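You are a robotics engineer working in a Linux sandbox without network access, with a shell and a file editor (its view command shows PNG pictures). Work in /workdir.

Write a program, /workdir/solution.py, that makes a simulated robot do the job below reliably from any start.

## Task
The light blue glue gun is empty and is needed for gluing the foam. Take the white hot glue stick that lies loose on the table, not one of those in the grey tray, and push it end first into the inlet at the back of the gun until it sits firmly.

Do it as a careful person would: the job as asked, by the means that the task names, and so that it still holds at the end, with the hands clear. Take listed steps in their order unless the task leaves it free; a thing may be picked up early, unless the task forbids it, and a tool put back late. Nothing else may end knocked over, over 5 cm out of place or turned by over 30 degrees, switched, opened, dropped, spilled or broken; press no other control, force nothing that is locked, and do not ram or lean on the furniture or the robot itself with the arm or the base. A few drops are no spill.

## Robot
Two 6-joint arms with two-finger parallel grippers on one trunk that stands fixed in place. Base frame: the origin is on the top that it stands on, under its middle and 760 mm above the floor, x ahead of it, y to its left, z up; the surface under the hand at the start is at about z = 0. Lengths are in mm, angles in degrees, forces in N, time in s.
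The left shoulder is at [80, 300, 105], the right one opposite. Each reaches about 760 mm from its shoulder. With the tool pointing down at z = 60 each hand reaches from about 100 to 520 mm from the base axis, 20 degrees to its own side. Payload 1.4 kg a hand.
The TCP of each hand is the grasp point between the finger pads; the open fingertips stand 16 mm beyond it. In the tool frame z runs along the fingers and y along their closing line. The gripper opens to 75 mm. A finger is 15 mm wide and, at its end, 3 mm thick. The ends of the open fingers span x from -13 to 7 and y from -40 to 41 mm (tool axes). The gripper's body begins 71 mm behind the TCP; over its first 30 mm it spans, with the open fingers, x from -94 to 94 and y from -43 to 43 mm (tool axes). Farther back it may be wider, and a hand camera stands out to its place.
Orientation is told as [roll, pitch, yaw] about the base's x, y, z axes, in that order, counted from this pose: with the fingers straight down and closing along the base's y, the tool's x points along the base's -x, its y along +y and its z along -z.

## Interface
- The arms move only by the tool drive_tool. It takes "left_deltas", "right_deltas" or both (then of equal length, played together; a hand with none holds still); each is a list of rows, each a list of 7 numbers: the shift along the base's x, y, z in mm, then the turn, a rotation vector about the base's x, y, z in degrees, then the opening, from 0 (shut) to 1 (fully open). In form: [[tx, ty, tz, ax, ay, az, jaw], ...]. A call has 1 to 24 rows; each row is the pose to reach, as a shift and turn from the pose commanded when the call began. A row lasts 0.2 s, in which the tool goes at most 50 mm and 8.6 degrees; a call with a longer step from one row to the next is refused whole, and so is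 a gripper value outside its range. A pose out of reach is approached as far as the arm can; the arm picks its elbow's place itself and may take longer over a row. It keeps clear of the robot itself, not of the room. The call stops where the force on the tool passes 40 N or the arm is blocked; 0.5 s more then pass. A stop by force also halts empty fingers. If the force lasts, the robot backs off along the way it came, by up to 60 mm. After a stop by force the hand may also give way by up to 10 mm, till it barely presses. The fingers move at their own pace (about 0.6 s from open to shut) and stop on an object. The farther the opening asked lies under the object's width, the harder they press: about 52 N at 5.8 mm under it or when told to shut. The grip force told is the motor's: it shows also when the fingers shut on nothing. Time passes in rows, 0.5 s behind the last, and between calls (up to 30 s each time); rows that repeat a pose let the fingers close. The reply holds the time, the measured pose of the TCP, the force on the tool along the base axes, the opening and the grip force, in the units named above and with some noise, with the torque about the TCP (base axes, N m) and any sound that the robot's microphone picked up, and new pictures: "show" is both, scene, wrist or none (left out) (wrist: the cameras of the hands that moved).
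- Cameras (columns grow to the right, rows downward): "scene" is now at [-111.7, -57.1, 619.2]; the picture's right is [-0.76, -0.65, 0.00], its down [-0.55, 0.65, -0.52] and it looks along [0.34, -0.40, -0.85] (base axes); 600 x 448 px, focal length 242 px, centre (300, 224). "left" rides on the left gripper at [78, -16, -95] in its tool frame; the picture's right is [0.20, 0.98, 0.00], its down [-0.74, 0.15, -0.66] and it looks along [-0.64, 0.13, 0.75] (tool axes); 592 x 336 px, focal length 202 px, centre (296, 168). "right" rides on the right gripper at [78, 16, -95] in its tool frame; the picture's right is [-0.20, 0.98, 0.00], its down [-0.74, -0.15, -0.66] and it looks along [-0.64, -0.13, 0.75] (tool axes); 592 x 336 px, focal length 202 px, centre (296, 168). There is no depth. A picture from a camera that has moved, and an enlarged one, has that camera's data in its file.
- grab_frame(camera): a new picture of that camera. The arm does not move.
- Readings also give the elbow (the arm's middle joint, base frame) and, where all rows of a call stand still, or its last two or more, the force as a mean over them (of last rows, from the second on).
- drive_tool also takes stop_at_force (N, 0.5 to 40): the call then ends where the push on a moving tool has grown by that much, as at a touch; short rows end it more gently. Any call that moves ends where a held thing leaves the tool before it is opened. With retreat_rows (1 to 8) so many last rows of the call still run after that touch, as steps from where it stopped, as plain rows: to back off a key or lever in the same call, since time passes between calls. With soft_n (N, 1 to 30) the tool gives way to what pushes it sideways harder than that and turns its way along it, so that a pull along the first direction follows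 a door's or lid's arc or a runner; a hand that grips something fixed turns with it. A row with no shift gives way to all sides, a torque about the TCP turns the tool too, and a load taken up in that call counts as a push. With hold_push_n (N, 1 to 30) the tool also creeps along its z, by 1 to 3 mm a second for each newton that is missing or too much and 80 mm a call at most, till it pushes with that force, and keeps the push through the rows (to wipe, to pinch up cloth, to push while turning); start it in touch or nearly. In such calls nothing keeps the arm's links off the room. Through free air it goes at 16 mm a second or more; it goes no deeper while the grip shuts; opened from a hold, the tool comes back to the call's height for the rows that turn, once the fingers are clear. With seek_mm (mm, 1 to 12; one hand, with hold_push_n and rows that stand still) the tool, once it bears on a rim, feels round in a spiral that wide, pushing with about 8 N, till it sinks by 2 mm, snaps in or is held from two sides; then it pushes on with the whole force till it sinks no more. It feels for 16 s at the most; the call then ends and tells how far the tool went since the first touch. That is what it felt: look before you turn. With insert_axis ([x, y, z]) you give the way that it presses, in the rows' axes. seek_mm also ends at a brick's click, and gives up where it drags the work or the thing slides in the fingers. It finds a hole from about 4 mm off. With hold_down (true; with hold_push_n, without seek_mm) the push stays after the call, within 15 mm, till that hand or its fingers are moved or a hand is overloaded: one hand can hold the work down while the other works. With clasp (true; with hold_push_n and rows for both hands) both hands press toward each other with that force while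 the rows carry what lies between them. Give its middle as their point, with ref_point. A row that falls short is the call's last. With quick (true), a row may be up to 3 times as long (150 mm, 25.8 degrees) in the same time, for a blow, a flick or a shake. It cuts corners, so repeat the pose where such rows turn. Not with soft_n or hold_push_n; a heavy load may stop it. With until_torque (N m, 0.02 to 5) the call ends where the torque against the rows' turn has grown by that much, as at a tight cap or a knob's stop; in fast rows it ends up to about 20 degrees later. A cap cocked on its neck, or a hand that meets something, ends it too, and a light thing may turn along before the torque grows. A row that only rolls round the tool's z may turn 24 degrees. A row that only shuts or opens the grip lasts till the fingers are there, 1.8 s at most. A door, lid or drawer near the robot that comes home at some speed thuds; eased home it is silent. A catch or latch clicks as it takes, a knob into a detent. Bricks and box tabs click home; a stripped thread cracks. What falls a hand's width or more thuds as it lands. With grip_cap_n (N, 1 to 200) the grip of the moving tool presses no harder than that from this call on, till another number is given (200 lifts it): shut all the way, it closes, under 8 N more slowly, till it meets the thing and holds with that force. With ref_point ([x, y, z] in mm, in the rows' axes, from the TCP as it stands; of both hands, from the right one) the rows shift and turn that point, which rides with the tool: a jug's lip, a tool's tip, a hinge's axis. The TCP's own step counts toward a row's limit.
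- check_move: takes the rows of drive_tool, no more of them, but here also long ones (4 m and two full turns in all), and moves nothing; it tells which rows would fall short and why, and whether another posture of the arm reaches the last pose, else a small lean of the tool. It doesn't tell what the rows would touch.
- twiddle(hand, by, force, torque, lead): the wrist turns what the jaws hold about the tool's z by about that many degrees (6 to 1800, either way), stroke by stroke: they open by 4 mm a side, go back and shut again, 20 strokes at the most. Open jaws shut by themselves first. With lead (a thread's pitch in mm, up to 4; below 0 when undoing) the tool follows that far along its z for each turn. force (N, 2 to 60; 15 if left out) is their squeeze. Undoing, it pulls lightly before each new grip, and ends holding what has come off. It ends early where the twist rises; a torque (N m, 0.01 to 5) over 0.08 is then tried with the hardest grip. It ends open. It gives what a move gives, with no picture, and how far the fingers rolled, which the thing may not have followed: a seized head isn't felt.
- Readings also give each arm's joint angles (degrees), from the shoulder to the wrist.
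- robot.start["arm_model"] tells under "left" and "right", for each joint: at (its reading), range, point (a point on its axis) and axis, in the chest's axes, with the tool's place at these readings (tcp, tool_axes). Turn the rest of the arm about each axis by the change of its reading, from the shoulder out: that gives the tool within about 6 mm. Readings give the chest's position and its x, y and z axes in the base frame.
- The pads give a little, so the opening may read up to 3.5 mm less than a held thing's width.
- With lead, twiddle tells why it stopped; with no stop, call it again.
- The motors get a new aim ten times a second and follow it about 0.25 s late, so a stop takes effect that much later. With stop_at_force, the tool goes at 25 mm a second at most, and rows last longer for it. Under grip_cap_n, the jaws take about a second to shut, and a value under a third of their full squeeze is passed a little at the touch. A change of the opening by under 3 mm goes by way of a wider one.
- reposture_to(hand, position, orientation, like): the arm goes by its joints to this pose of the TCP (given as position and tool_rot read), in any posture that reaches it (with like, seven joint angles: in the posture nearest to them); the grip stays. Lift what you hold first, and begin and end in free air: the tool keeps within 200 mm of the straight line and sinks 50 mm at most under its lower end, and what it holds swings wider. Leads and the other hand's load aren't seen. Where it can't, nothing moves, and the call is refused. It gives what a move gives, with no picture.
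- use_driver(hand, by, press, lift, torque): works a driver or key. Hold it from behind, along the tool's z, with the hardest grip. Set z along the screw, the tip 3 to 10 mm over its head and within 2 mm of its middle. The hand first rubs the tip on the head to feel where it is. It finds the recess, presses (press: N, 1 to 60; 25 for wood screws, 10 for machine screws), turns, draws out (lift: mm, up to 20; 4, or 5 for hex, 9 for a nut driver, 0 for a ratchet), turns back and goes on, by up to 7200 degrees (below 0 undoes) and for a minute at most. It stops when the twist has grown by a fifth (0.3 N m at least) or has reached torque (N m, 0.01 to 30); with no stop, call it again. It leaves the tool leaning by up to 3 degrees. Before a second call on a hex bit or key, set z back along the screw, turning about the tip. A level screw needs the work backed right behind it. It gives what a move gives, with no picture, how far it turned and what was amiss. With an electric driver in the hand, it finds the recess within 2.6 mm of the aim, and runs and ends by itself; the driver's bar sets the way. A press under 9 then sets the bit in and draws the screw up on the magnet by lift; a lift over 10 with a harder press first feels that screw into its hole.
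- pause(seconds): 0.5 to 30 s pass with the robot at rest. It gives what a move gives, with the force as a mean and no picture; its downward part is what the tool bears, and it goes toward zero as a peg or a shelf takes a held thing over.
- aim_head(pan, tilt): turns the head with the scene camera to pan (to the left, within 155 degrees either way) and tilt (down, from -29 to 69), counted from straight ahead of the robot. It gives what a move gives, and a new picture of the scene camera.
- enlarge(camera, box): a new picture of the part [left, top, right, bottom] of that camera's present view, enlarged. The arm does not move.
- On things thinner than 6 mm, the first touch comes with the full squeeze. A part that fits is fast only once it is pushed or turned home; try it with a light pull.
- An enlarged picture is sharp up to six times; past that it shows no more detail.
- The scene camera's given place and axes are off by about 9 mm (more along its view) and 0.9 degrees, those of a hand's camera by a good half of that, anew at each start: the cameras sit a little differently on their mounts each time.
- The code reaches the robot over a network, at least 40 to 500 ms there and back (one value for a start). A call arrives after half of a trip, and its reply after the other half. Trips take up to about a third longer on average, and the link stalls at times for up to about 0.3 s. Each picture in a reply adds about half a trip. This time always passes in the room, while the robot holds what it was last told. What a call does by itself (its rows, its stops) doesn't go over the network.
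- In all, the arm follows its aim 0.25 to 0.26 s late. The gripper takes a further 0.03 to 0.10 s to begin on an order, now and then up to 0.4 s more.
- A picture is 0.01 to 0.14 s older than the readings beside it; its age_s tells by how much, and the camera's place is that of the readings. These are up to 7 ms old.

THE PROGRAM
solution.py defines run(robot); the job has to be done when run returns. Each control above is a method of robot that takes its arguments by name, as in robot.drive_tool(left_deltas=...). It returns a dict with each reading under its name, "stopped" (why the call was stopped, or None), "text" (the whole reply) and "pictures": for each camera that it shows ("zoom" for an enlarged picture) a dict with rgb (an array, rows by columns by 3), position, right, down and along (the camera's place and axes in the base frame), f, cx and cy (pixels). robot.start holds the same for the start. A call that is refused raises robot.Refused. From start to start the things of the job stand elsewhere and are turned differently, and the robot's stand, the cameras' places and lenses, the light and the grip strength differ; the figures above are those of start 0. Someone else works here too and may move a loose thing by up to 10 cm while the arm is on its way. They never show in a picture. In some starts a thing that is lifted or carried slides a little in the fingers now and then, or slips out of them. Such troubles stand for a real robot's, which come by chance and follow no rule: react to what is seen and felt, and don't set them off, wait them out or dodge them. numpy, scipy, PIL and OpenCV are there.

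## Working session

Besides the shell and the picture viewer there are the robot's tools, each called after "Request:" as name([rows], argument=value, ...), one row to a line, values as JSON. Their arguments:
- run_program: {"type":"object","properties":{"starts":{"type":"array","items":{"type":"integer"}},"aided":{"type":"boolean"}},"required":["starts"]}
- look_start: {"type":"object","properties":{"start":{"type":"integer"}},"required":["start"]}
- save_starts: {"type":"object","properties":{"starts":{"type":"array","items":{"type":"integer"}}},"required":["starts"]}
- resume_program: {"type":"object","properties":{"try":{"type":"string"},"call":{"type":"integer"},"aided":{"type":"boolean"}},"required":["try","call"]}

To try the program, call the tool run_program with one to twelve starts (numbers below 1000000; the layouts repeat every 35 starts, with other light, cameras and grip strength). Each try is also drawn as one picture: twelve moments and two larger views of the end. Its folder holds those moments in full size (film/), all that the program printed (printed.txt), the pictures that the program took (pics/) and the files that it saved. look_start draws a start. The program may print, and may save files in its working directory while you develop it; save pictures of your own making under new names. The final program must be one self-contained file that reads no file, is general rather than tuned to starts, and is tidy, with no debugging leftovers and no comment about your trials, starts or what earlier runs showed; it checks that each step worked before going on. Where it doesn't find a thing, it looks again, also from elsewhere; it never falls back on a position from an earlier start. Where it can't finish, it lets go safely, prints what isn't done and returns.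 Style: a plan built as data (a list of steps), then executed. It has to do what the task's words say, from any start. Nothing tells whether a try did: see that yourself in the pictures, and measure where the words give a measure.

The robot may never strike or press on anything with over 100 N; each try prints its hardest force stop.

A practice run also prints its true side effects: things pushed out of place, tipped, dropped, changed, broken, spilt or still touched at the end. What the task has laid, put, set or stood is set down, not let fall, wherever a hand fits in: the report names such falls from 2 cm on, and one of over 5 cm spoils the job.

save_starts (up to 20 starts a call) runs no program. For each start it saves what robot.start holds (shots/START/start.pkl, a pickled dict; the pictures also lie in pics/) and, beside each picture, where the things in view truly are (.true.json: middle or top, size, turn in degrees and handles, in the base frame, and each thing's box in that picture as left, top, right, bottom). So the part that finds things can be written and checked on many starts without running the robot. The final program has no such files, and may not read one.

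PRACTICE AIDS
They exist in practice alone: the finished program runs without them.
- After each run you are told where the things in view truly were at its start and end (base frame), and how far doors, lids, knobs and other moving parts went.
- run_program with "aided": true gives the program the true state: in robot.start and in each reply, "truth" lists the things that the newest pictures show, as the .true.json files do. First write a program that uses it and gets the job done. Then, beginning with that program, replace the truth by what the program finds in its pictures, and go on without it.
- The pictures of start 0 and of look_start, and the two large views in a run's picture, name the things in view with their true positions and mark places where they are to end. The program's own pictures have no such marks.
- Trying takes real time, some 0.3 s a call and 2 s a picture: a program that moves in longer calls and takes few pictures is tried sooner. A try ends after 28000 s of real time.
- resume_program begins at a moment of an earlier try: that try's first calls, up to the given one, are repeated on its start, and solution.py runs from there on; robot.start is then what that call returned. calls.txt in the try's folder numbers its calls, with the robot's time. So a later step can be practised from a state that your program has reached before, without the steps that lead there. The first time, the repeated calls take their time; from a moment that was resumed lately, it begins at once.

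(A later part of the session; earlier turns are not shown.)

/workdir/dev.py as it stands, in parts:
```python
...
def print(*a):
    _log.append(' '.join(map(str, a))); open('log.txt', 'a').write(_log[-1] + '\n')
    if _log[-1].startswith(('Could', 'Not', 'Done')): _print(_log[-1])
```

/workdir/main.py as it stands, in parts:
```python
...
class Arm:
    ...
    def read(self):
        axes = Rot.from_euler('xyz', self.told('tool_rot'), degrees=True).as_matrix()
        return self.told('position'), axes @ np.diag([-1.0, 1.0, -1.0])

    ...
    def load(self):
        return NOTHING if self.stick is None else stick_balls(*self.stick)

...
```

```bash
cd /workdir && cat plan.py kin.py
```

```text
from fine import *
# ---------------------------------------------------------------- choosing poses and ways
CAMERA_AT = {'left': np.array([78, -16, -95.0]), 'right': np.array([78, 16, -95.0])}
PICK_POINT = np.array([-2, 0, 12.0])  # where the fingers pinch a stick that lies on the table
PUSH_POINT = np.array([-2, 0, 3.0])  # where they pinch it to push it home
FREE_DEPTH, SEATED_DEPTH = 28.0, 42.0  # this far the stick slides in with no force, and this far it can be pushed
STANDOFF = 35.0  # the tip is first brought this far behind the inlet
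PICK_SLANTS, FEED_ROLLS = (-16, -8, 0, 8, 16, 22), np.arange(-110, 111, 10.0)
GUN_BODY = np.array([(x, 0, 2, 20) for x in range(14, 90, 14)] + [(20 - k * 3, 0, -30 - k * 15, 20) for k in range(5)])
GUN_PARTS = np.array([(104, 0, 0, 12), (121, 0, 0, 8), (50, 0, -30, 12), (56, 0, -48, 12), (-18, 0, -92, 12),
                      (104, 22, -20, 10), (104, -22, -20, 10), (122, 32, -27, 10), (122, -32, -27, 10)])
FINGER_BALLS, LINK_BALLS, ARM_BALLS = 24, 14, 52
Viewpoints = namedtuple('Viewpoints', 'cost position axes eyes q balls')


def balls_at(pose, balls):
    return np.column_stack([place(pose, balls[:, :3]), balls[:, 3]])


def stick_balls(tip, way):
    return np.array([(*(tip - k * way), 6) for k in np.linspace(4, STICK_LEN - 4, 8)])


def hand_balls(side, gap):
    """Spheres (x, y, z, radius) that fill the hand, in the tool frame; the fingers come first."""
    fingers = [(x, s * (gap / 2 + y), z, r) for s in (1, -1)
               for z, y, r, xs in ((9, 2, 7, (-2,)), (-5, 4, 9, (-3, -15)), (-20, 8, 11, (-5, -22, -38)),
                                   (-38, 12, 14, (-8, -30, -52)), (-55, 16, 16, (-10, -42, -75))) for x in xs]
    palm = [(x, y, -82, 21) for x in (-12, -45, -78) for y in (-26, 0, 26)]
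    camera = CAMERA_AT[side]
    return np.array(fingers + palm + [(-44, 0, -108, 34), (-44, 0, -135, 34), (5, 0, -110, 16),
                                      (40, camera[1] / 2, -108, 14), (80, camera[1], -105, 26)])


def arm_balls(side, q, gap, load=NOTHING):
    """Spheres that fill hand, load and arm at these joint angles; the last five are the upper arm and its foot."""
    position, axes, (shoulder, elbow, wrist, knuckle, motor) = forward(side, q)
    hand = np.vstack([hand_balls(side, gap), load])
    links = [(motor, 40), (knuckle, 40), ((wrist + knuckle) / 2, 38)]
    links += [(wrist + (elbow - wrist) * k, 42 + 16 * k) for k in np.linspace(0, 1, 6)]
    links += [(elbow + (shoulder - elbow) * k, 42) for k in (0.25, 0.5, 0.75, 1)] + [(0 * shoulder + BASE[side] - 60 * Z, 50)]
    centres = np.concatenate([position[..., None, :] + hand[:, :3] @ np.swapaxes(axes, -1, -2),
                              np.stack([c for c, _ in links], -2)], -2)
    radii = np.append(hand[:, 3], [r for _, r in links])
    return np.concatenate([centres, np.broadcast_to(radii[:, None], centres.shape[:-1] + (1,))], -1)


def both_ways(balls, shift):
    """The other arm's spheres with a margin, and again shifted to where the readings, which keep the arms apart, have them."""
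    return np.vstack([balls + [0, 0, 0, 15], balls + [*shift, 5]])


def room_of_each(a, b):
    """How far each sphere of one set is from the nearest of another."""
    p, q = a[..., :3], b[..., :3]
    square = (p * p).sum(-1)[..., :, None] + (q * q).sum(-1)[..., None, :] - 2 * p @ np.swapaxes(q, -1, -2)
    return (np.sqrt(np.maximum(square, 0)) - b[..., None, :, 3]).min(-1, initial=500) - a[..., 3]


def room_between(a, b):
    return room_of_each(a, b).min(-1)


def room_around(balls, things, floor):
    """How far each moving sphere of an arm stays from the table, the mast, the work space's sides, its foot and things."""
    x, y, z, r = np.moveaxis(balls[..., :-2, :], -1, 0)
    mast = np.hypot(x + 0.15 * z, y) - np.where(z - r < 50, 48, 25)
    room = np.minimum.reduce([z - floor, mast, np.maximum(500 - np.abs(y), z - 190), 700 - x]) - r
    hand = balls.shape[-2] - LINK_BALLS
    room[..., :hand] = np.minimum(room[..., :hand], room_of_each(balls[..., :hand, :], balls[..., -5:, :]))
    return np.minimum(room, room_of_each(balls[..., :-2, :], things))


def short_of(value, enough):
    """A cost that is nil where the value is ample and grows steeply as it runs out."""
    lack = np.maximum(0, 1 - value / enough)
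    return lack ** 2 + 5 * np.maximum(0, lack - 0.9)


def pose_cost(arm, poses, gap, things, tried, floor=10):
    """The cost of candidate pose sequences (arrays of positions and axes), and the arm's spheres for each pose.

    A sequence costs more if it begins much like one of the (side, pose) that were tried before."""
    cost, filled = 0, []
    things = np.vstack([things, both_ways(arm_balls(OTHER[arm.side], PARKED, 75), arm.drift)])
    for pose in poses:
        filled.append(arm_balls(arm.side, inverse(arm.side, *pose)[0], gap))
        margin, room = inverse(arm.side, *arm.as_read(pose))[1], room_around(filled[-1], things, floor).min(-1)
        cost = np.maximum(cost, 3 * short_of(margin, 20) + 3 * short_of(room, 25))
    for position, axes in (pose for side, pose in tried if side == arm.side):
        cost = cost + np.exp(-((poses[0][0] - position) ** 2).sum(-1) / 1600 - ((poses[0][1] - axes) ** 2).sum((-1, -2)) / 0.2)
    return cost, filled


def slanted(degrees):
    """A way in the plane of the finger pads: 0 is the tool's x, 90 its z, 180 its -x."""
    return turn(-Y, degrees) @ X


def along_bore(gun, point, way, roll, x):
    """Tool poses that put a point of the tool at x on the gun's axis, with a way of the tool along the axis."""
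    side = unit(np.cross(np.cross(way, Y), way)) * np.where(way[..., :1] < 0, -1, 1)
    axes = gun[1] @ turn(X, np.asarray(roll) + 180.0) @ np.stack([way, side, np.cross(way, side)], -2)
    return place(gun, x * X) - axes @ point, axes


def angle_about_bore(gun, eyes):
    at = within(gun, eyes)
    return np.degrees(np.arctan2(at[..., 1], at[..., 2]))


def rate_feeding(arm, gun, tip, way, tried):
    """For each of the rolls about the gun's axis, the cost for this hand to feed the stick in, and its spheres."""
    far, near, deep = (along_bore(gun, tip, way, FEED_ROLLS, x) for x in (-STANDOFF, -5, FREE_DEPTH))
    cost, filled = pose_cost(arm, [far, near, deep, shifted(deep, -45 * Z)], 8, balls_at(gun, GUN_BODY[3:]), tried)
    return cost + 0.3 * (FEED_ROLLS / 90) ** 2, filled[1]


def lying_frame(tip, tail):
    """A frame at the tip of a lying stick, with x along it and z up."""
    return tip, turn(Z, heading_of(tip - tail))


def standing_in_way(pic, balls):
    """How likely it is that something on the table reaches up to one of the spheres."""
    bottoms = balls[..., :3] - balls[..., 3:] * Z
    covered = np.min([clutter(pic, bottoms * [1, 1, share])[0] for share in (0, 0.5, 1)], 0)
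    return 1 - np.prod(1 - 0.3 * covered * np.clip(1 - bottoms[..., 2] / 85, 0, 1), -1)


def choose_pick(arms, ends, gun, pic, tried):
    """The best way to pick the stick up and feed it in: (cost, hand, the ends with the tip first, pose)."""
    outs, rolls = (g.ravel() for g in np.meshgrid([44, 48, 52, 56.0], [0, -8, 8, -16, 16, -24, 24.0]))
    things = balls_at(gun, np.vstack([GUN_BODY, GUN_PARTS]))
    prints = np.array([(x, s * y, 0) for x in range(-14, 15, 2) for y in (7, 10, 13, 16) for s in (1, -1)])
    best = []
    for arm, slant in product(arms, PICK_SLANTS):
        feeding = rate_feeding(arm, gun, PICK_POINT + 48 * slanted(slant), slanted(slant), tried)[0].min()
        for line in (ends, ends[::-1]):
            frame = lying_frame(*line)
            grip = along_bore(frame, PICK_POINT, slanted(slant), rolls, -outs[:, None])
            cost, filled = pose_cost(arm, [grip, (grip[0] + 50 * Z, grip[1])], 22, things, tried, floor=-40)
            other, dark = clutter(pic, place(frame, prints - outs[:, None, None] * X))
            cost += feeding + 1.5 * other.mean(-1) + 12 * dark.mean(-1) + 3 * standing_in_way(pic, filled[0][:, 2:-LINK_BALLS])
            cost += 2 * (rolls / 24) ** 2 + 0.3 * ((outs - 48) / 8) ** 2 + 0.3 * (slant / 16) ** 2
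            best.append((cost.min(), arm, line, tuple(v[cost.argmin()] for v in grip)))
    return min(best, key=lambda each: each[0])


def viewpoints(side, lens, points, gap, load):
    """Reachable poses from which this hand's camera looks down at the points, each with a cost."""
    bearing, height, roll, distance, raised, aside = np.random.default_rng(0).uniform(
        [0, 28, 0, 180, 8, -25], [360, 85, 360, 460, 28, 25], (24000, 6)).T
    aim = turn(Z, bearing) @ turn(Y, 90 + height) @ turn(Z, roll)
    axes, eyes = aim @ turn(X, aside) @ turn(Y, raised), points.mean(0) - aim[..., 2] * distance[:, None]
    position = eyes - axes @ CAMERA_AT[side]
    q, margin = inverse(side, position, axes)
    position, axes, eyes, distance, q, margin = (v[margin > 3] for v in (position, axes, eyes, distance, q, margin))
    balls, local = arm_balls(side, q, gap, load), (points - position[:, None]) @ axes
    uv = project(lens, local)
    border = np.minimum(uv, lens['rgb'].shape[1::-1] - uv).min(-1)
    own = np.vstack([hand_balls(side, gap)[:-2], load])
    past_hand = view_past(own, CAMERA_AT[side], local.reshape(-1, 3)).reshape(border.shape)
    cost = (short_of(margin, 10) + 5 * short_of(room_around(balls, NOTHING, 40).min(-1), 40) + distance / 900
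            + (2 * short_of(np.maximum(border, 0), 55) + short_of(np.maximum(past_hand + 4, 0), 20)).max(-1))
    return Viewpoints(*(v[cost < cost.min(initial=99) + 1.5] for v in (cost, position, axes, eyes, q, balls)))


def hidden(balls, eyes, points):
    """A cost for the points that lie behind the spheres, as seen from each eye."""
    return 3 * np.mean([short_of(np.maximum(view_past(balls, eyes.reshape(-1, 3), p) + 5, 0), 16) for p in points], 0)


def obstructed(views, points, things):
    """The cost of viewpoints for coming near things, or for looking through the other arm."""
    return 5 * short_of(room_between(views.balls, things), 40) + hidden(things[:ARM_BALLS], views.eyes, points)


def holding_poses(gun):
    """Pinches across the barrel's upper half, at several places, the fingers leaning about the gun's y."""
    x, lean, facing = (g.ravel() for g in np.meshgrid([45, 58, 70.0], np.arange(-45, 61, 7.5), [0, 180.0]))
    axes = gun[1] @ turn(Y, 180.0 - lean) @ turn(Z, facing)
    return place(gun, np.outer(x, X) + 3 * Z) - 4 * axes[..., 2], axes


def choose_team(holder, pusher, holds, gun, depth, tried):
    """The best of the holds on the gun, with a pose for the other hand to pinch the stick: (cost, hold, push)."""
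    slants, rolls = (g.ravel() for g in np.meshgrid(np.arange(-10, 191, 10.0), np.arange(-180, 180, 10.0)))
    pushes = along_bore(gun, PUSH_POINT, slanted(slants), rolls, depth - STICK_LEN + 18)
    pushed_home = pushes[0] + (SEATED_DEPTH + 8 - depth) * gun[1][:, 0], pushes[1]
    body = balls_at(gun, GUN_BODY)
    hold_cost, held = pose_cost(holder, [holds, shifted(holds, -60 * Z)], 45, balls_at(gun, GUN_PARTS), tried, floor=-5)
    hold_cost += 3 * short_of(room_between(held[0][:, FINGER_BALLS:], body), 15) + 0.3 * (holds[1][..., 2] @ gun[1][:, 0]) ** 2
    push_cost, pushed = pose_cost(pusher, [pushes, pushed_home, shifted(pushes, -45 * Z)], 20, body, tried)
    push_cost += 0.3 * np.cos(np.radians(slants)) ** 2
    i, j = np.argsort(hold_cost)[:30], np.argsort(push_cost)[:120]
    apart = np.minimum(*(room_between(held[0][i][:, None], p[j][None]) for p in pushed[1:]))
    cost = hold_cost[i][:, None] + push_cost[j] + 3 * short_of(apart, 50)
    a, b = np.unravel_index(cost.argmin(), cost.shape)
    return cost[a, b], tuple(v[i[a]] for v in holds), tuple(v[j[b]] for v in pushes)


def find_way(side, start, goal, gap, things, load):
    """Joint angles from start to goal that keep clear of things, by the shortest chain of random stations; or None."""
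    ends = arm_balls(side, np.array([start, goal]), gap, load)
    room_at_ends = room_around(ends, things, 20)
    least_margin = min(1, inverse(side, *forward(side, np.array([start, goal]))[:2])[1].min()) - 0.01

    def free(q):
        balls = arm_balls(side, q, gap, load)
        from_ends = np.linalg.norm(balls[:, None, :-2, :3] - ends[:, :-2, :3], axis=-1)
        needed = np.minimum(25, (room_at_ends - 3 + 0.15 * from_ends).min(1))
        in_reach = inverse(side, *forward(side, q)[:2])[1] >= least_margin
        return in_reach & (room_around(balls, things, 20) >= needed).all(-1)

    chance = np.random.default_rng(0)
    stations = (chance.dirichlet([0.5, 0.5, 0.3], (400, 1)) * np.array([start, goal, PARKED]).T).sum(-1)
    stations = np.clip(stations + chance.normal(size=(400, 6)) * chance.uniform(2, 30, (400, 1)), LOWEST + 4, HIGHEST - 4)
    stations = np.vstack([start, goal, PARKED, stations[free(stations)][:150]])
    apart = np.linalg.norm((stations[:, None] - stations) * [1, 1, 1, 0.6, 0.5, 0.3], axis=-1)
    length, legs = apart + 5, {}
    for _ in range(1500):
        following = dijkstra(length, indices=1, return_predecessors=True)[1]
        path, a = [], 0
        while following[a] >= 0 and np.isfinite(length[a, following[a]]):
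            b = following[a]
            if (a, b) not in legs:
                legs[a, b] = np.linspace(stations[a], stations[b], int(apart[a, b] / 3) + 2)[1:]
                if not free(legs[a, b]).all():
                    length[a, b] = length[b, a] = np.inf
                    break
            path, a = path + [legs[a, b]], b
        if a == 1:
            return np.vstack(path)
        if following[0] < 0:
            break
    return None
from collections import namedtuple
from contextlib import contextmanager, suppress
from itertools import product

import cv2
import numpy as np
from scipy import ndimage as ndi
from scipy.sparse.csgraph import dijkstra
from scipy.spatial.transform import Rotation as Rot, Slerp

# ---------------------------------------------------------------- geometry
# A pose is (position, axes); the columns of axes are the frame's x, y and z.
X, Y, Z = np.eye(3)


def unit(v):
    v = np.asarray(v, float)
    return v / np.maximum(np.linalg.norm(v, axis=-1, keepdims=True), 1e-9)


def turn(axis, degrees):
    return Rot.from_rotvec(np.multiply.outer(degrees, unit(axis)), degrees=True).as_matrix()


def turn_between(a, b):
    """The rotation vector, in degrees, that takes the axes a to the axes b."""
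    return Rot.from_matrix(b @ a.T).as_rotvec(degrees=True)


def turn_onto(a, b):
    """The least turn that takes the way a to the way b."""
    return turn(np.cross(a, b), np.degrees(np.arctan2(np.linalg.norm(np.cross(a, b)), a @ b)))


def flat(degrees):
    return np.array([np.cos(np.radians(degrees)), np.sin(np.radians(degrees)), 0.0])


def heading_of(v):
    return float(np.degrees(np.arctan2(v[1], v[0])))


def place(pose, points):
    return pose[0] + np.asarray(points, float) @ pose[1].T


def within(pose, points):
    return (np.asarray(points, float) - pose[0]) @ pose[1]


def shifted(pose, by):
    """The pose moved along its own axes."""
    return pose[0] + pose[1] @ np.asarray(by, float), pose[1]


# ---------------------------------------------------------------- the arms' kinematics
# Joints: swing, shoulder, elbow, wrist pitch, wrist yaw, roll.
UPPER_ARM, FOREARM, FOREARM_BEND, WRIST, HAND, CRANK = 264.0, 252.3, np.radians(13.77), 73.8, 166.6, 43.8
LOWEST, HIGHEST = np.array([-140, -88, 2, -88, -88, -118.0]), np.array([140, 118, 175, 88, 88, 118.0])
BASE = {'left': np.array([60, 300, 105.0]), 'right': np.array([60, -300, 105.0])}
OTHER = {'left': 'right', 'right': 'left'}
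PARKED = np.array([0, -25, 62, 80, 0, 0.0])


def forward(side, q):
    """Tool position, tool axes and the places of shoulder, elbow, the two wrist joints and the wrist's motor."""
    a = np.radians(q)[..., None]
    out = np.cos(a[..., 0, :]) * X + np.sin(a[..., 0, :]) * Y
    lean = lambda t: np.sin(t) * out + np.cos(t) * Z
    pitch = a[..., 1, :] + a[..., 2, :] + a[..., 3, :]
    shoulder = BASE[side] + 20 * out
    elbow = shoulder + UPPER_ARM * lean(a[..., 1, :])
    wrist = elbow + FOREARM * lean(a[..., 1, :] + a[..., 2, :] - FOREARM_BEND)
    knuckle = wrist + WRIST * lean(pitch)
    z = np.cos(a[..., 4, :]) * lean(pitch) + np.sin(a[..., 4, :]) * np.cross(Z, out)
    x = lean(pitch + np.pi / 2)
    joints = shoulder, elbow, wrist, knuckle, knuckle - 62 * x
    x = np.cos(a[..., 5, :]) * x + np.sin(a[..., 5, :]) * np.cross(z, x)
    return knuckle + HAND * z + CRANK * x, np.stack([x, np.cross(z, x), z], -1), joints


def inverse(side, position, axes):
    """Joint angles for a tool pose, and how many degrees they stay from their limits (below 0: out of reach)."""
    x, z = axes[..., 0], axes[..., 2]
    knuckle = position - HAND * z - CRANK * x - BASE[side]
    radius, out = np.hypot(knuckle[..., 0], knuckle[..., 1]), unit(knuckle * [1, 1, 0])
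    yaw = np.arcsin(np.clip((z * np.cross(Z, out)).sum(-1), -1, 1))
    pitch = np.arctan2((z * out).sum(-1), z[..., 2]) % (2 * np.pi)
    r, h = radius - 20 - WRIST * np.sin(pitch), knuckle[..., 2] - WRIST * np.cos(pitch)
    stretch = (r * r + h * h - UPPER_ARM ** 2 - FOREARM ** 2) / (2 * UPPER_ARM * FOREARM)
    fold = np.arccos(np.clip(stretch, -1, 1))
    shoulder = np.arctan2(r, h) - np.arctan2(FOREARM * np.sin(fold), UPPER_ARM + FOREARM * np.cos(fold))
    level = np.cos(pitch)[..., None] * out - np.sin(pitch)[..., None] * Z
    roll = np.arctan2((x * np.cross(z, level)).sum(-1), (x * level).sum(-1))
    q = np.degrees(np.stack([np.arctan2(out[..., 1], out[..., 0]), shoulder, fold + FOREARM_BEND,
                             pitch - shoulder - fold - FOREARM_BEND, yaw, roll], -1))
    margin = np.minimum(q - LOWEST, HIGHEST - q).min(-1)
    margin = np.minimum(margin, np.where(stretch < 1, np.degrees(fold) / 2 - 6, -100 * (stretch - 1) - 6))
    return q, np.minimum(margin, (radius - 70) / 3)
```

```bash
cd /workdir && cat gunfit.py dev.py own.py sm.py ed.py fl.sh lg.sh
```

```text
from vis import *
# The gun's frame: origin in the middle of the inlet's face, x into the barrel, z to the gun's top.
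BARREL_SLOPE, INLET_HEIGHT = 36.0, 94.0
RING_R, BORE_R = 7.0, 4.0
DARK_MARKS = np.array([[0, 0, 4], [48, 0, 22], [72, 0, 20.5], [112, 0, 2]])  # ring, lamp, dot, nozzle


def gun_shell():
    arc = np.radians(np.linspace(0, 90, 5))
    barrel = [(x, s * (w - r + r * np.cos(a)), z + up * r * np.sin(a))
              for x, top, foot, w, r in [(2.0, 9.5, -11.3, 9.5, 4), (7.7, 14.4, -17.6, 13.5, 7.6),
                                         (36.4, 21.7, -17, 13.5, 7.9), (83.8, 20.3, -16.8, 13.5, 7.4),
                                         (94, 14.8, -11.3, 12.6, 6.5), (101, 7.3, -7.8, 7, 6.3)]
              for z, up in ((top - r, 1), (foot + r, -1)) for s in (1, -1) for a in arc]
    handle = [(x + r * np.cos(a), s * w, z + r * np.sin(a))
              for x, z in [(6.5, -16.9), (36.2, -14.7), (21.3, -95.9), (-6.5, -96)]
              for r, w in ((2.9, 9.2), (2.0, 11.2), (0, 12.1)) for s in (1, -1)
              for a in np.radians(np.arange(0, 360, 45))]
    return np.array(barrel), np.unique(np.round(handle, 2), axis=0)


GUN_SHELL = gun_shell()


def standing(inlet_xy, heading):
    return np.array([*inlet_xy[:2], INLET_HEIGHT]), turn([0, 0, 1], heading) @ turn([0, 1, 0], BARREL_SLOPE)


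def blueness(pic):
    c = cv2.GaussianBlur(pic['rgb'].astype(np.float32), (0, 0), 0.8)
    return (c[..., 1] - c[..., 0]) / (c[..., 1] + c[..., 0] + 10), c.max(2)


def outline(pic, pose):
    """The convex outlines of barrel and handle in the picture."""
    hulls = []
    for part in GUN_SHELL:
        uv = project(pic, pose[0] + part @ pose[1].T)
        hulls.append(uv[cv2.convexHull(uv.astype(np.float32), returnPoints=False)[:, 0]])
    return hulls


def outline_distance(hulls, uv):
    """Signed distance in pixels of points from the gun's outline, below zero inside."""
    each = []
    for h in hulls:
        edge = np.roll(h, -1, 0) - h
        normal = unit(np.stack([edge[:, 1], -edge[:, 0]], 1))
        each.append((uv @ normal.T - (h * normal).sum(1)).max(1))
    return np.min(each, 0)


def silhouette(pic, pose, shrink, pad=0):
    """The gun's silhouette in a shrunk picture with a border of pad pixels about it."""
    mask = np.zeros(np.array(pic['rgb'].shape[:2]) // shrink + 2 * pad, np.uint8)
    for hull in outline(pic, pose):
        cv2.fillConvexPoly(mask, np.clip((hull / shrink + pad - 0.5) * 16, -1e6, 1e6).astype(np.int32), 1, shift=4)
    return mask > 0


def gun_masks(pic):
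    """The light blue pixels; and these with the pixels next to them that the light has burnt to white."""
    blue, light = blueness(pic)
    lit = np.where(light > 45, blue, -1)
    mask = ndi.binary_opening(lit > max(0.03, np.percentile(lit, 99) - 0.12))
    return mask, ndi.binary_dilation(mask, iterations=35, mask=pic['rgb'][..., 1:].min(2) > 244)


def gun_places(pic):
    """Where there is much light blue in the picture, likeliest first."""
    blue, light = blueness(pic)
    mm = 800 / pic['f']
    mass = cv2.GaussianBlur(np.clip(blue - 0.04, 0, 0.12) * (light > 70), (0, 0), 18 / mm)
    rows, cols = np.nonzero((mass == ndi.maximum_filter(mass, int(100 / mm))) & (mass > 0.01))
    order = np.argsort(-mass[rows, cols])
    return list(on_plane(pic, np.stack([cols, rows], 1)[order].reshape(-1, 2), 60))


def fit_standing_gun(pic, near):
    """The standing gun whose silhouette best covers the blue about a place: (overlap, pose)."""
    mask, light = gun_masks(pic)[1], blueness(pic)[1]
    h, w = mask.shape
    uv = np.stack(np.meshgrid(np.arange(w), np.arange(h)), -1) + 0.5
    mask &= np.linalg.norm(on_plane(pic, uv, 60) - near, axis=-1) < 130
    small = cv2.resize(mask.astype(np.float32), (w // 2, h // 2), interpolation=cv2.INTER_AREA)

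    def gain(x):
        cover = silhouette(pic, standing(x[:2], x[2]), 2)
        return (small[cover].sum() * 2 - cover.sum()) / max(cover.sum(), 1), cover

    trials = []
    for heading in range(0, 360, 12):
        cover = gain([*near[:2], heading])[1].astype(np.float32)
        if cover.any():
            pad = 70
            match = cv2.matchTemplate(cv2.copyMakeBorder(small, pad, pad, pad, pad, cv2.BORDER_CONSTANT), cover, cv2.TM_CCORR)
            shift = 2.0 * (np.array(cv2.minMaxLoc(match)[3]) - pad)
            inlet = on_plane(pic, project(pic, [*near[:2], INLET_HEIGHT]) + shift, INLET_HEIGHT)
            trials.append(np.array([*inlet[:2], heading]))
    best = (0.0, standing(near, 0))
    if mask.sum() < 50:
        return best
    body = np.percentile(light[mask], 70)
    darkest = ndi.minimum_filter(light, max(1, int(5 * pic['f'] / np.linalg.norm(near - pic['position']))))
    for x in sorted(trials, key=lambda x: -gain(x)[0])[:6]:
        now = gain(x)[0]
        for step in (4, 2, 1, 0.5):
            for _ in range(12):
                value, y = max(((gain(x + d)[0], x + d) for d in step * np.vstack([np.eye(3), -np.eye(3)])),
                               key=lambda t: t[0])
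                if value <= now:
                    break
                now, x = value, y
        origin, axes = standing(x[:2], x[2])
        marks = sample(darkest, project(pic, origin + DARK_MARKS @ axes.T)[None])
        score = 0.35 * (now + 1) + 0.3 * np.clip(2.5 - 3 * marks / body, 0, 1).mean()
        if score > best[0]:
            best = (float(score), (origin, axes))
    return best
# ---------------------------------------------------------------- development tracing
import pickle, time, os, traceback
np.set_printoptions(precision=1, suppress=True, linewidth=200)
DEV = dict(n=0, calls=0, job=None, truth={}, t0=time.time())
def _pt(u): return tuple(int(x) for x in np.clip((np.array(u)-.5)*16,-1e6,1e6))
def _save(im, tag):
    DEV['n'] += 1
    if DEV.get('step') == 'feed it in' and DEV['n'] % 13 > 3: return
    cv2.putText(im, f"{DEV['calls']} {tag}", (4,16), 0, .5, (255,0,0), 1, cv2.LINE_AA)
    cv2.imwrite(f"ov{DEV['n']:03d}_{tag.split()[0]}.jpg", im[...,::-1])
def _line(im, pic, a, b, col, r):
    side = unit(np.cross(b-a, a-pic['position']))
    for k in (-1,1): cv2.line(im, _pt(project(pic,a+k*r*side)), _pt(project(pic,b+k*r*side)), col, 1, cv2.LINE_AA, 4)
def _wrap(name, show, owner=None):
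    old = getattr(owner, name) if owner else globals()[name]
    def new(*a, **k):
        r = old(*a, **k)
        try: show(r, *a, **k)
        except Exception: traceback.print_exc()
        return r
    setattr(owner, name, new) if owner else globals().__setitem__(name, new)
def _gun(r, pic, pose, reach=40):
    im = pic['rgb'].copy()
    for p, c in ((pose,(0,0,255)), (r[1],(255,0,0))):
        for h in outline(pic, p): cv2.polylines(im, [np.clip((h-.5)*16,-1e6,1e6).astype(np.int32)], True, c, 1, cv2.LINE_AA, 4)
    _save(im, f'gun {r[0]:.2f}'); print(f"    #{DEV['n']} gun share {r[0]:.2f} shift", r[1][0]-pose[0], 'turn', turn_between(pose[1], r[1][1]))
def _sides(r, pic, a, b, reach, lean, balls=None):
    im = pic['rgb'].copy(); _line(im, pic, a, b, (0,0,255), 0); _line(im, pic, *r[1], (0,255,0), 4.5)
    _save(im, f'sides {r[0]:.2f}'); print(f"    #{DEV['n']} sides {r[0]:.2f} off", np.linalg.norm(r[1]-[a,b],axis=1), f'w {r[2]:.1f}', f'len {np.linalg.norm(b-a):.0f}')
_wrap('refine_gun', _gun); _wrap('stick_sides', _sides)
_wrap('stick_end', lambda r,*a: print(f'    end {r[0]:.2f} {r[1]:.1f}'))
_wrap('loose_stick_score', lambda r,*a: print(f'    loose {r[0]:.2f}', r[1].ravel()))
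_wrap('fit_standing_gun', lambda r,*a: print(f'    standing {r[0]:.2f}', r[1][0], round(heading_of(r[1][1][:,0]))))
_wrap('camera_by_fingers', lambda r,p,g: print(f'    mount {r[0]:.2f}', r[1]-p['position']))
_wrap('choose_pick', lambda r,*a: print('    pick', round(float(r[0]),1), r[1].side[0], round(float(np.degrees(np.arcsin(unit(r[2][0]-r[2][1])@r[3][1][:,2])))), round(float(np.linalg.norm(r[2][0]-place(r[3],PICK_POINT)))), round(float(np.degrees(np.arcsin(r[3][1][2,1]))))))
_wrap('choose_team', lambda r,h,p,*a: print('    team', round(r[0],1), h.side, inverse(h.side,*h.as_read(r[1]))[0].round(), inverse(p.side,*p.as_read(r[2]))[0].round()))
_wrap('choose_feeding', lambda r,j: print('    view', r[0], [('hand' if p else 'head', round(float(angle_about_bore(j.gun, e))), round(float(unit(j.gun[0]-e) @ j.gun[1][:,0]),2)) for p in r[1:] for e in [j.head['position'] if p is None else place(p, CAMERA_AT[OTHER[j.feeder.side]])]]))
_wrap('gauge_stick', lambda r,j,s: print('    out', round(float((j.feeder.stick[0]-PICK_POINT)@j.feeder.stick[1]),1)))
def _cands(r, pic, centre, half, **k):
    if half < 200:
        _save(pic['rgb'].copy(), 'spot'); print(f"    #{DEV['n']} spot", [(round(s,2), (p-centre)[:2].round().tolist(), h) for s,p,h in r[:3]])
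_wrap('stick_candidates', _cands)
_wrap('find_way', lambda r,s,a,b,*x: print('    way', s, a.round(), b.round(), None if r is None else len(r)))
_wrap('sight_stick', lambda r,j,*a: print(f'  stick off {r:.1f} tip', held_line(j)[0], 'way', np.degrees(held_line(j)[1][1:]), _true()))
_wrap('creep', lambda r,j,*a: print('  creep', np.array(r), held_line(j)[0], _true()))
_wrap('correct', lambda r,s,*a: print('    bias', s.side, s.drift, turn_between(np.eye(3), s.skew)), Arm)
_wrap('grip', lambda r,s,*a,**k: print('    grip', s.side, a[0], r, 'at', s.pose()[0]), Arm)
def _true():
    t = DEV['truth']; s = ' '.join(f"{k} {np.hstack(v).astype(int).tolist()}" for k, v in t.items())
    if 'gun' in t and 'stick' in t and t['stick'][2] > 60:
        g = standing(np.array(t['gun'][0]) - 15.1 * flat(t['gun'][1]), t['gun'][1]); s += f" in-gun {within(g, t['stick']) + 50 * X} D {91.5 - np.linalg.norm(np.array(DEV.get('goal', 0)) - t['stick']):.1f}"
    return s
def _call(r, job, control, **k):
    DEV['calls'] += 1
    for t in r.get('truth', []):
        if t['name'] == 'glue gun': DEV['truth']['gun'] = (t['centre'], t.get('yaw'), t.get('tilt'))
        if t['name'] == 'glue gun inlet': DEV['goal'] = t['top']
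        if t['name'] == 'hot glue stick' and not 6.5 < t['centre'][2] < 8: DEV['truth']['stick'] = t['centre']
    extra = [l for l in r['text'].split('\n') if any(w in l.lower() for w in ('reach','sound','stopped','click','thud','hear'))]
    if extra and control == 'drive_tool': print('    !', DEV['calls'], [e[:110] for e in extra])
_wrap('call', _call, Job)
def _stepped(step, i):
    def act(job):
        DEV['job'] = job; DEV['step'] = step.name
        print(f"== {step.name} (call {DEV['calls']}, t {job.reading['time']}, real {time.time()-DEV['t0']:.0f})", _true())
        robot, job.robot = job.robot, None
        pickle.dump((i, job), open(f"job{DEV['calls']}.pkl", 'wb')); job.robot = robot
        step.act(job)
    return step._replace(act=act)
import sys, types
_m = sys.modules['devstate'] = types.ModuleType('devstate'); _m.Job, _m.Arm = Job, Arm
Job.__module__ = Arm.__module__ = 'devstate'
_wrap('measure_depth', lambda r,*a: print('  depth', int(r[0]), None if r[1] is None else round(float(r[1]),1), _true()))
PLAN = [_stepped(s, i) for i, s in enumerate(PLAN)]
def _push(r, s, *a, **k):
    j = s.job
    if DEV.get('step') == 'pick the stick up' and s.pose()[0][2] < 32: print('    down', s.pose()[0], s.told('wrist_force'))
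    if DEV.get('step') == 'push the stick home' and s is j.pusher:
        G = j.gun[1]; print('    push', within(j.gun, s.pose()[0]), 'F', s.told('wrist_force') @ G, 'H', within(j.gun, j.holder.pose()[0]), s.gap())
_wrap('move', _push, Arm)
def restore(robot, folder, call):
    i, job = pickle.load(open(f'/workdir/runs/{folder}/job{call}.pkl', 'rb'))
    job.robot = robot; DEV['calls'] = call
    if 'left_position' in robot.start: job.reading = robot.start
    return i, job
_print = print
_log = []
def print(*a):
    _log.append(' '.join(map(str, a))); open('log.txt', 'a').write(_log[-1] + '\n')
    if _log[-1].startswith(('Could', 'Not', 'Done')): _print(_log[-1])
from lj import *
from dv import load,label,sheet,glob
import re
def own_pics(run):
    """own-camera gauge pictures of a run, posed in the tool frame: (call, pic, stick)"""
    d='runs/'+run; log=open(d+'/log.txt').read()
    c=int(re.findall(r'== line it up[^(]*\(call (\d+)',log)[0]); j=lj(run,c); arm=j.feeder
    calls={int(l.split()[0].rstrip(':.')):l for l in open(d+'/calls.txt') if l[:1].isdigit() or l.strip()[:1].isdigit()}
    start=int(re.findall(r'== bring[^(]*\(call (\d+)',log)[0]); stop=min(int(x) for x in re.findall(r'== (?:clear|let go)[^(]*\(call (\d+)',log) if int(x)>c)
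    for f in sorted(glob.glob(d+'/pics/*zoom.png')):
        n=int(f.split('/')[-1][:3])
        p=load(f); tt=j.gun[0]
        if n==start+1 or (start<=n<=stop and np.linalg.norm(p['position']-(arm.eye()-arm.drift))<70):
            p=load(f); p['rgb']=np.minimum(p['rgb']*getattr(j,'gains',{arm.side:1})[arm.side],255).astype(np.uint8)
            p.update({k:arm.lens[k] for k in ('right','down','along')},position=arm.lens['position']+arm.mount)
            yield n,p,arm.stick
if __name__=='__main__':
    out=[]
    for n,p,(tip,way) in own_pics(sys.argv[1]):
        pts=PICK_POINT+np.arange(60,-6,-.2)[:,None,None]*way+np.arange(-9,9,.1)[None,:,None]*Y
        im=sample(p['rgb'],project(p,pts)).copy(); im[::6,90]=(255,0,0); label(im,str(n)); out.append(im)
    sheet(out[:7],7)
import sys,glob,re
# usage: sm.py RUNPREFIX : one line per try
for d in sorted(glob.glob(f'runs/{sys.argv[1]}*'),key=lambda d:(d[:8],int(d.split('start')[1]))):
    try: L=open(d+'/log.txt').read().split('\n')
    except Exception: print(d,'no log'); continue
    n=int(d.split('start')[1]); g=lambda w:[l for l in L if l.strip().startswith(w)]
    pk=[re.sub(r"[\[\]',]|\.0","",l.split('pick')[1]).strip() for l in g('pick')]
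    cr=[re.findall(r'-?[\d.]+',l)[0] for l in g('creep')]
    guns=re.findall(r'gun \[(\d+), (-?\d+), \d+, (-?\d+)',' '.join(L)); mv=''
    if guns: a,b=[[int(v) for v in guns[k]] for k in (0,-1)]; mv=f'gun moved {((a[0]-b[0])**2+(a[1]-b[1])**2)**.5:.0f} turn {(b[2]-a[2]+180)%360-180}'
    dp=[l.strip()[6:].split(' gun')[0].split(' stick')[0].replace('np.float64','')[:14] for l in g('depth')]
    ing=re.findall(r'\] D (\S+)',' '.join(L)); t=re.findall(r'call (\d+), t ([\d.]+), real (\d+)',' '.join(L))
    print(d[5:],f'L{n%35}','pick',pk,'creep',' '.join(cr),mv,'depth',dp,'true',ing[-1] if ing else None,'calls/t/real',*t[-1], '|', L[-2][:9])
    for l in g('Could')+g('Traceback'): print('      ',l[10:120])
class Ed:
    def __init__(s,f): s.f=f; s.s=open(f).read()
    def __enter__(s): return s
    def __exit__(s,t,*a):
        if t is None: open(s.f,'w').write(s.s)
    def between(s,a,b,new):
        assert s.s.count(a)==1,(a,s.s.count(a))
        i=s.s.index(a); j=s.s.index(b,i) if b else len(s.s); s.s=s.s[:i]+new+s.s[j:]
    def rep(s,a,b):
        assert s.s.count(a)==1,(a,s.s.count(a)); s.s=s.s.replace(a,b)
# usage: fl.sh RUN : compact feed log
grep -E "^    view|stick off|creep|Could" runs/$1*/log.txt | uniq | sed -E 's/ (gun|stick) \[-?[0-9]+, [^]]*\]//g; s/ +/ /g; s/\[ /[/g; s/ D .*//; s/ stick off ([0-9.]+) tip /(\1)/; s/ way \[[^]]*\]//; s/ in-gun \[[^]]*\]//; s/Could not//; s/\. / /g' | awk '{printf "%s ", $0} /creep|:/{print ""}' | cut -c1-${2:-420}
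# usage: lg.sh RUN from-pattern to-pattern [max lines]
grep -v "^    tip\|^    down\|^    push\|^    bias" runs/$1*/log.txt | sed -E 's/ (gun|stick) \[-?[0-9]+, [^]]*\]//g; s/ +/ /g; s/\[ /[/g; s/, real [0-9]+//' | sed -n "/$2/,/$3/p" | cut -c1-140 | head -${4:-80}
```

```bash
cd /workdir && cat > wd.py <<'EOF'
import glob,re,sys,numpy as np
rows=[]
for d in sorted(glob.glob('runs/03*')):
    try: L=open(d+'/log.txt').read()
    except Exception: continue
    for part in re.findall(r'== pick the stick up.*?(?=\n==|\nCould)',L,re.S):
        w=re.findall(r'sides ([\d.]+) off \[[^\]]*\] w ([\d.]+) len (\d+)',part)
        g=re.findall(r'grip \w+ 0 ([\d.]+) at \[\s*(\S+)\s+(\S+)\s+(\S+?)\s*\]',part)
        pk=re.findall(r'pick \S+ (\w) (\S+) (\S+) (\S+)',part)
        print(d[5:],pk[-1],[(x[1]) for x in w],g[0][0] if g else None,g[0][3] if g else None)
EOF
python3 wd.py; python3 - <<'EOF'
import json,glob
s=set()
for f in glob.glob('/workdir/shots/*/pics/*scene.true.json'):
    t=json.load(open(f)); t=t if isinstance(t,list) else t.get('things',t)
    for x in t:
        if x['name']=='hot glue stick': s.add(tuple(sorted(x['size'])))
print(s)
EOF
```

```text
{(7.0, 7.0, 100.0)}Traceback (most recent call last):
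  File "/workdir/wd.py", line 10, in <module>
    print(d[5:],pk[-1],[(x[1]) for x in w],g[0][0] if g else None,g[0][3] if g else None)
                ~~^^^^
IndexError: list index out of range
```

```bash
cd /workdir && sed -i 's/pk\[-1\],/pk[-1:],/' wd.py && python3 wd.py
```

```text
031_start41 [] ['7.4', '7.7'] 5.5 23.1
031_start41 [] ['7.4', '7.6'] 5.9 23.8
031_start49 [] ['7.2', '7.2'] 5.5 14.3
031_start55 [] ['7.4', '7.4'] 5.4 16.
032_start71 [] ['7.4', '7.5', '7.2'] 5.7 19.3
032_start73 [] ['7.4', '7.5', '7.2'] 5.3 20.6
032_start77 [] [] None None
032_start77 [] [] None None
032_start77 [] ['7.8'] None None
032_start77 [] [] None None
032_start77 [] [] None None
032_start77 [] [] None None
032_start77 [] [] None None
032_start77 [] ['7.8'] None None
032_start77 [] [] None None
032_start77 [] ['7.8'] None None
032_start77 [] [] None None
032_start77 [] [] None None
032_start78 [] ['7.3', '7.3', '7.2'] 5.5 15.2
032_start80 [] ['7.5', '7.5', '7.2'] 5.6 20.8
032_start81 [] ['7.3', '7.3', '7.1'] 5.3 15.7
032_start82 [] ['7.2', '7.4', '7.2'] 5.7 21.
032_start83 [] ['7.4', '7.4', '7.3'] 5.5 18.7
032_start85 [] ['7.4', '7.4', '7.5'] 5.6 15.4
032_start86 [] ['6.9', '7.1', '6.7'] 5.5 15.1
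032_start87 [] ['7.3', '7.6', '7.7'] 5.6 21.3
032_start87 [] ['7.5', '7.6', '6.0'] 6.0 22.6
032_start87 [] ['7.3', '7.5', '6.3'] 5.7 21.1
032_start88 [] ['7.5', '7.6', '7.0'] 5.6 21.8
034_start77 [('l', '-8', '48', '-8')] ['7.6', '8.1', '8.3', '7.0'] 5.5 28.3
034_start77 [('l', '-8', '52', '-8')] ['7.7', '8.0', '8.3', '7.0'] 5.7 29.6
034_start86 [('l', '-16', '44', '0')] ['6.8', '7.3', '7.4', '6.8'] 5.6 19.2
034_start87 [('l', '0', '52', '8')] ['7.6', '7.3', '7.6', '8.0'] 5.5 21.1
034_start87 [('l', '-16', '44', '-8')] ['7.2', '7.5', '7.7', '7.1'] 5.5 24.3
034_start91 [('l', '-8', '48', '-8')] ['7.5', '7.7', '7.8', '7.4'] 5.4 21.8
035_start41 [('l', '-8', '48', '0')] ['7.5', '7.7', '7.8', '7.0'] 5.3 25.3
035_start73 [('l', '-8', '48', '0')] ['7.4', '7.3', '7.4', '7.4'] 5.7 20.
035_start77 [('l', '-16', '48', '-8')] ['7.6', '8.4', '8.8'] None None
035_start77 [('l', '-16', '48', '-8')] ['7.6', '8.4', '8.8'] None None
035_start77 [('l', '-16', '48', '-16')] ['7.6', '8.3', '8.7'] None None
035_start77 [('l', '-16', '48', '-8')] ['7.6', '8.4', '8.8'] None None
035_start77 [('l', '-8', '44', '-24')] ['7.6', '7.9', '8.3', '6.8'] 5.2 29.2
035_start85 [('r', '-8', '48', '8')] ['7.2', '7.4', '7.5', '7.5'] 5.7 15.9
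035_start87 [('l', '-8', '48', '8')] ['7.7', '7.3', '7.6', '5.4'] 5.6 21.5
```

```bash
cd /workdir && python3 sm.py 035 && sh lg.sh 035_start73 "== pick the" "== feed it" 70 | grep -v "way left\|way right"
```

```text
035_start41 L6 pick ['0.1 l -8 48 0', '0.1 l -8 48 0'] creep 7.5 27. gun moved 1 turn 1 depth ['1 40.4'] true 41.8 calls/t/real 130 184.7 291 | Done: the
035_start73 L3 pick ['0.1 l -8 48 0', '0.1 l -8 48 0'] creep 1.7 1.9 2.1 1.9 1.9 1.8 7.9 27.1 gun moved 6 turn -1 depth ['1 41.1'] true 42.2 calls/t/real 382 445.5 724 | Done: the
       feed it in: the stick did not enter the inlet.
035_start77 L7 pick ['0.4 l -8 48 -8', '0.9 l -16 48 -8', '1.2 l -8 48 -8', '1.9 l -16 48 -8', '2 l -8 48 -8', '2.9 l -16 48 -16', '2.7 l -8 48 -8', '3.7 l -16 48 -8', '3.4 l 0 44 -16', '4.3 l -8 44 -24'] creep 8.7 26.2 gun moved 4 turn 0 depth ['1 40.3'] true 41.2 calls/t/real 204 304.4 425 | Done: the
       pick the stick up: the stick is not where it was.
       pick the stick up: the stick is not where it was.
       pick the stick up: the stick is not where it was.
       pick the stick up: the stick is not where it was.
035_start85 L15 pick ['0.3 r 0 48 8', '0.3 r -8 48 8'] creep 7.2 26.9 gun moved 5 turn -3 depth ['1 41.9'] true 41.7 calls/t/real 168 198.1 349 | Done: the
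035_start87 L17 pick ['1 l -8 48 8', '1 l -8 48 8'] creep 8.1 26.1 gun moved 1 turn 0 depth ['1 41.5'] true 41.5 calls/t/real 146 181.2 306 | Done: the
== pick the stick up (call 10, t 12.6)
 pick 0.1 l -8 48 0
 #3 spot [(1.01, [8.0, 2.0], 90.0), (0.46, [47.0, 25.0], 93.0), (0.43, [9.0, 44.0], 84.0)]
 #4 sides 1.00 off [0.6 0.9] w 7.4 len 84
 end 0.95 1.0
 end 0.90 2.5
 pick 0.1 l -8 48 0
 #5 sides 1.00 off [0.9 0.5] w 7.3 len 87
 end 0.95 -3.0
 #6 sides 1.00 off [0.2 0.6] w 7.4 len 93
 end 0.92 -1.3
 ! 21 ['stopped in row 5 (left hand): the force on the tool changed by as much as was asked; the commanded pose now li']
 grip left 0 5.7 at [160.5 -80.5 20. ]
 #7 sides 1.00 off [0.6 0.3] w 7.4 len 27
 end 0.94 0.4
 out 48.4
== bring the stick behind the inlet (call 25, t 46.4)
 view -70.0 [('hand', -8, 0.39)]
 #8 gun share 0.87 shift [-2.8 3.2 3.7] turn [0.1 -0. -0.7]
 #9 sides 0.98 off [0.6 0.8] w 7.7 len 27
 end 0.47 13.9
 out 48.4
 view -70.0 [('hand', -8, 0.39)]
 #10 gun share 0.95 shift [-0.9 -17.4 1.4] turn [-1.2 0.4 -4.3]
== line it up with the inlet (call 33, t 69.8) in-gun [-34.3 6.8 4.3] D -34.1
 #11 sides 0.58 off [2.3 2.1] w 5.8 len 29
 out 48.4
 #12 gun share 0.96 shift [-0.1 -0.3 -0.2] turn [0.1 -0.2 -0. ]
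 #13 sides 0.98 off [8.5 8.5] w 7.3 len 74
 end 0.95 0.6
 stick off 8.5 tip [-34.2 8.5 -0.3] way [0.3 -0.3] in-gun [-34.3 6.8 4.3] D -34.1
 #14 sides 0.58 off [2.3 2.2] w 5.8 len 30
 out 48.4
 #15 gun share 0.85 shift [-0.8 -1.5 -2.6] turn [2.5 -0.7 -0.4]
 #16 sides 0.94 off [0.2 0.4] w 7.5 len 88
 #17 gun share 0.92 shift [-2.3 -0.5 -3. ] turn [-0.5 -0.3 0.3]
 stick off 2.6 tip [-14.7 -1.5 2.7] way [-0.4 0.8] in-gun [-14.5 -2. 5. ] D -14.2
 #18 sides 0.59 off [2.5 2.3] w 5.8 len 32
 out 48.4
 #19 gun share 0.82 shift [0.5 0.9 0.2] turn [0.1 -0.1 0.6]
 #20 sides 0.95 off [0.6 1.2] w 7.2 len 88
 #21 gun share 0.92 shift [-3.4 0.4 -0.6] turn [0. -0.2 0.1]
 stick off 0.8 tip [-9.7 -0.3 0.4] way [-0.3 0.6] in-gun [-9.9 -0.6 3.5] D -9.5
== feed it in (call 45, t 82.1) in-gun [-6.1 -0. 5. ] D -5.8
```

```bash
cd /workdir && grep -E "creep|view" runs/035_start73/log.txt | sed -E 's/ (gun|stick) \[-?[0-9]+, [^]]*\]//g; s/ +/ /g' ; grep -E "sides" runs/035_start73/log.txt | awk '$NF<40' | sed -E 's/ +/ /g' | awk 'NR%6==0' | head -20
```

```text
== clear the view (call 0, t 0.0, real 0) 
 view -70.0 [('hand', -8, 0.39)]
 view -70.0 [('hand', -8, 0.39)]
 creep [1.7 4.6] [ 1.7 0.1 -0.1] in-gun [1.4 0.7 3. ] D 1.3
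 creep [1.9 4.6] [1.9 0.1 0.2] in-gun [ 1.9 -0.4 0.9] D 1.7
 creep [2.1 5.5] [ 2.1 0.9 -0.4] in-gun [1.8 0.5 0.8] D 0.8
 creep [1.9 4.7] [ 1.9 0.2 -1.4] in-gun [ 2.3 -0.6 -1.3] D 1.3
 creep [1.9 4.5] [ 1.9 -0.3 -0.7] in-gun [ 1.9 -1.4 0.9] D 0.9
 creep [1.8 4.8] [1.8 0. 1.3] in-gun [ 2.1 -1.2 2.3] D 1.1
== clear the view (call 269, t 276.3, real 471) in-gun [-1.9 -2.7 3.1] D -3.0
 view -10.0 [('hand', 75, 0.51)]
 view -10.0 [('hand', 75, 0.51)]
 creep [7.9 0. ] [7.9 0.2 0.5] in-gun [ 8.2 -1.7 -0.7] D 7.2
 creep [27.1 1.1] [27.1 -0. 0. ] in-gun [27.5 -0.8 -1.5] D 26.5
 #22 sides 0.58 off [2.4 2.2] w 5.7 len 34
 #46 sides 0.52 off [2.2 1.9] w 5.7 len 34
 #70 sides 0.57 off [2.6 2.4] w 5.7 len 34
 #94 sides 0.52 off [2.6 2.4] w 5.8 len 34
 #118 sides 0.60 off [2.2 2. ] w 5.8 len 34
 #142 sides 0.52 off [2.3 2.1] w 5.8 len 34
 #166 sides 0.59 off [2. 1.8] w 5.8 len 34
 #190 sides 0.52 off [2.2 2. ] w 5.8 len 34
 #214 sides 0.57 off [2.6 2.3] w 5.7 len 34
 #238 sides 0.54 off [2.6 2.4] w 5.8 len 34
 #262 sides 0.52 off [2.6 2.5] w 5.7 len 34
 #286 sides 0.58 off [2.3 2.1] w 5.8 len 34
 #310 sides 0.55 off [2.2 2.1] w 5.9 len 34
 #333 sides 0.66 off [0.8 0.6] w 6.2 len 33
 #357 sides 0.64 off [1.2 0.6] w 6.2 len 33
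 #381 sides 0.42 off [0.9 0.5] w 5.9 len 33
```

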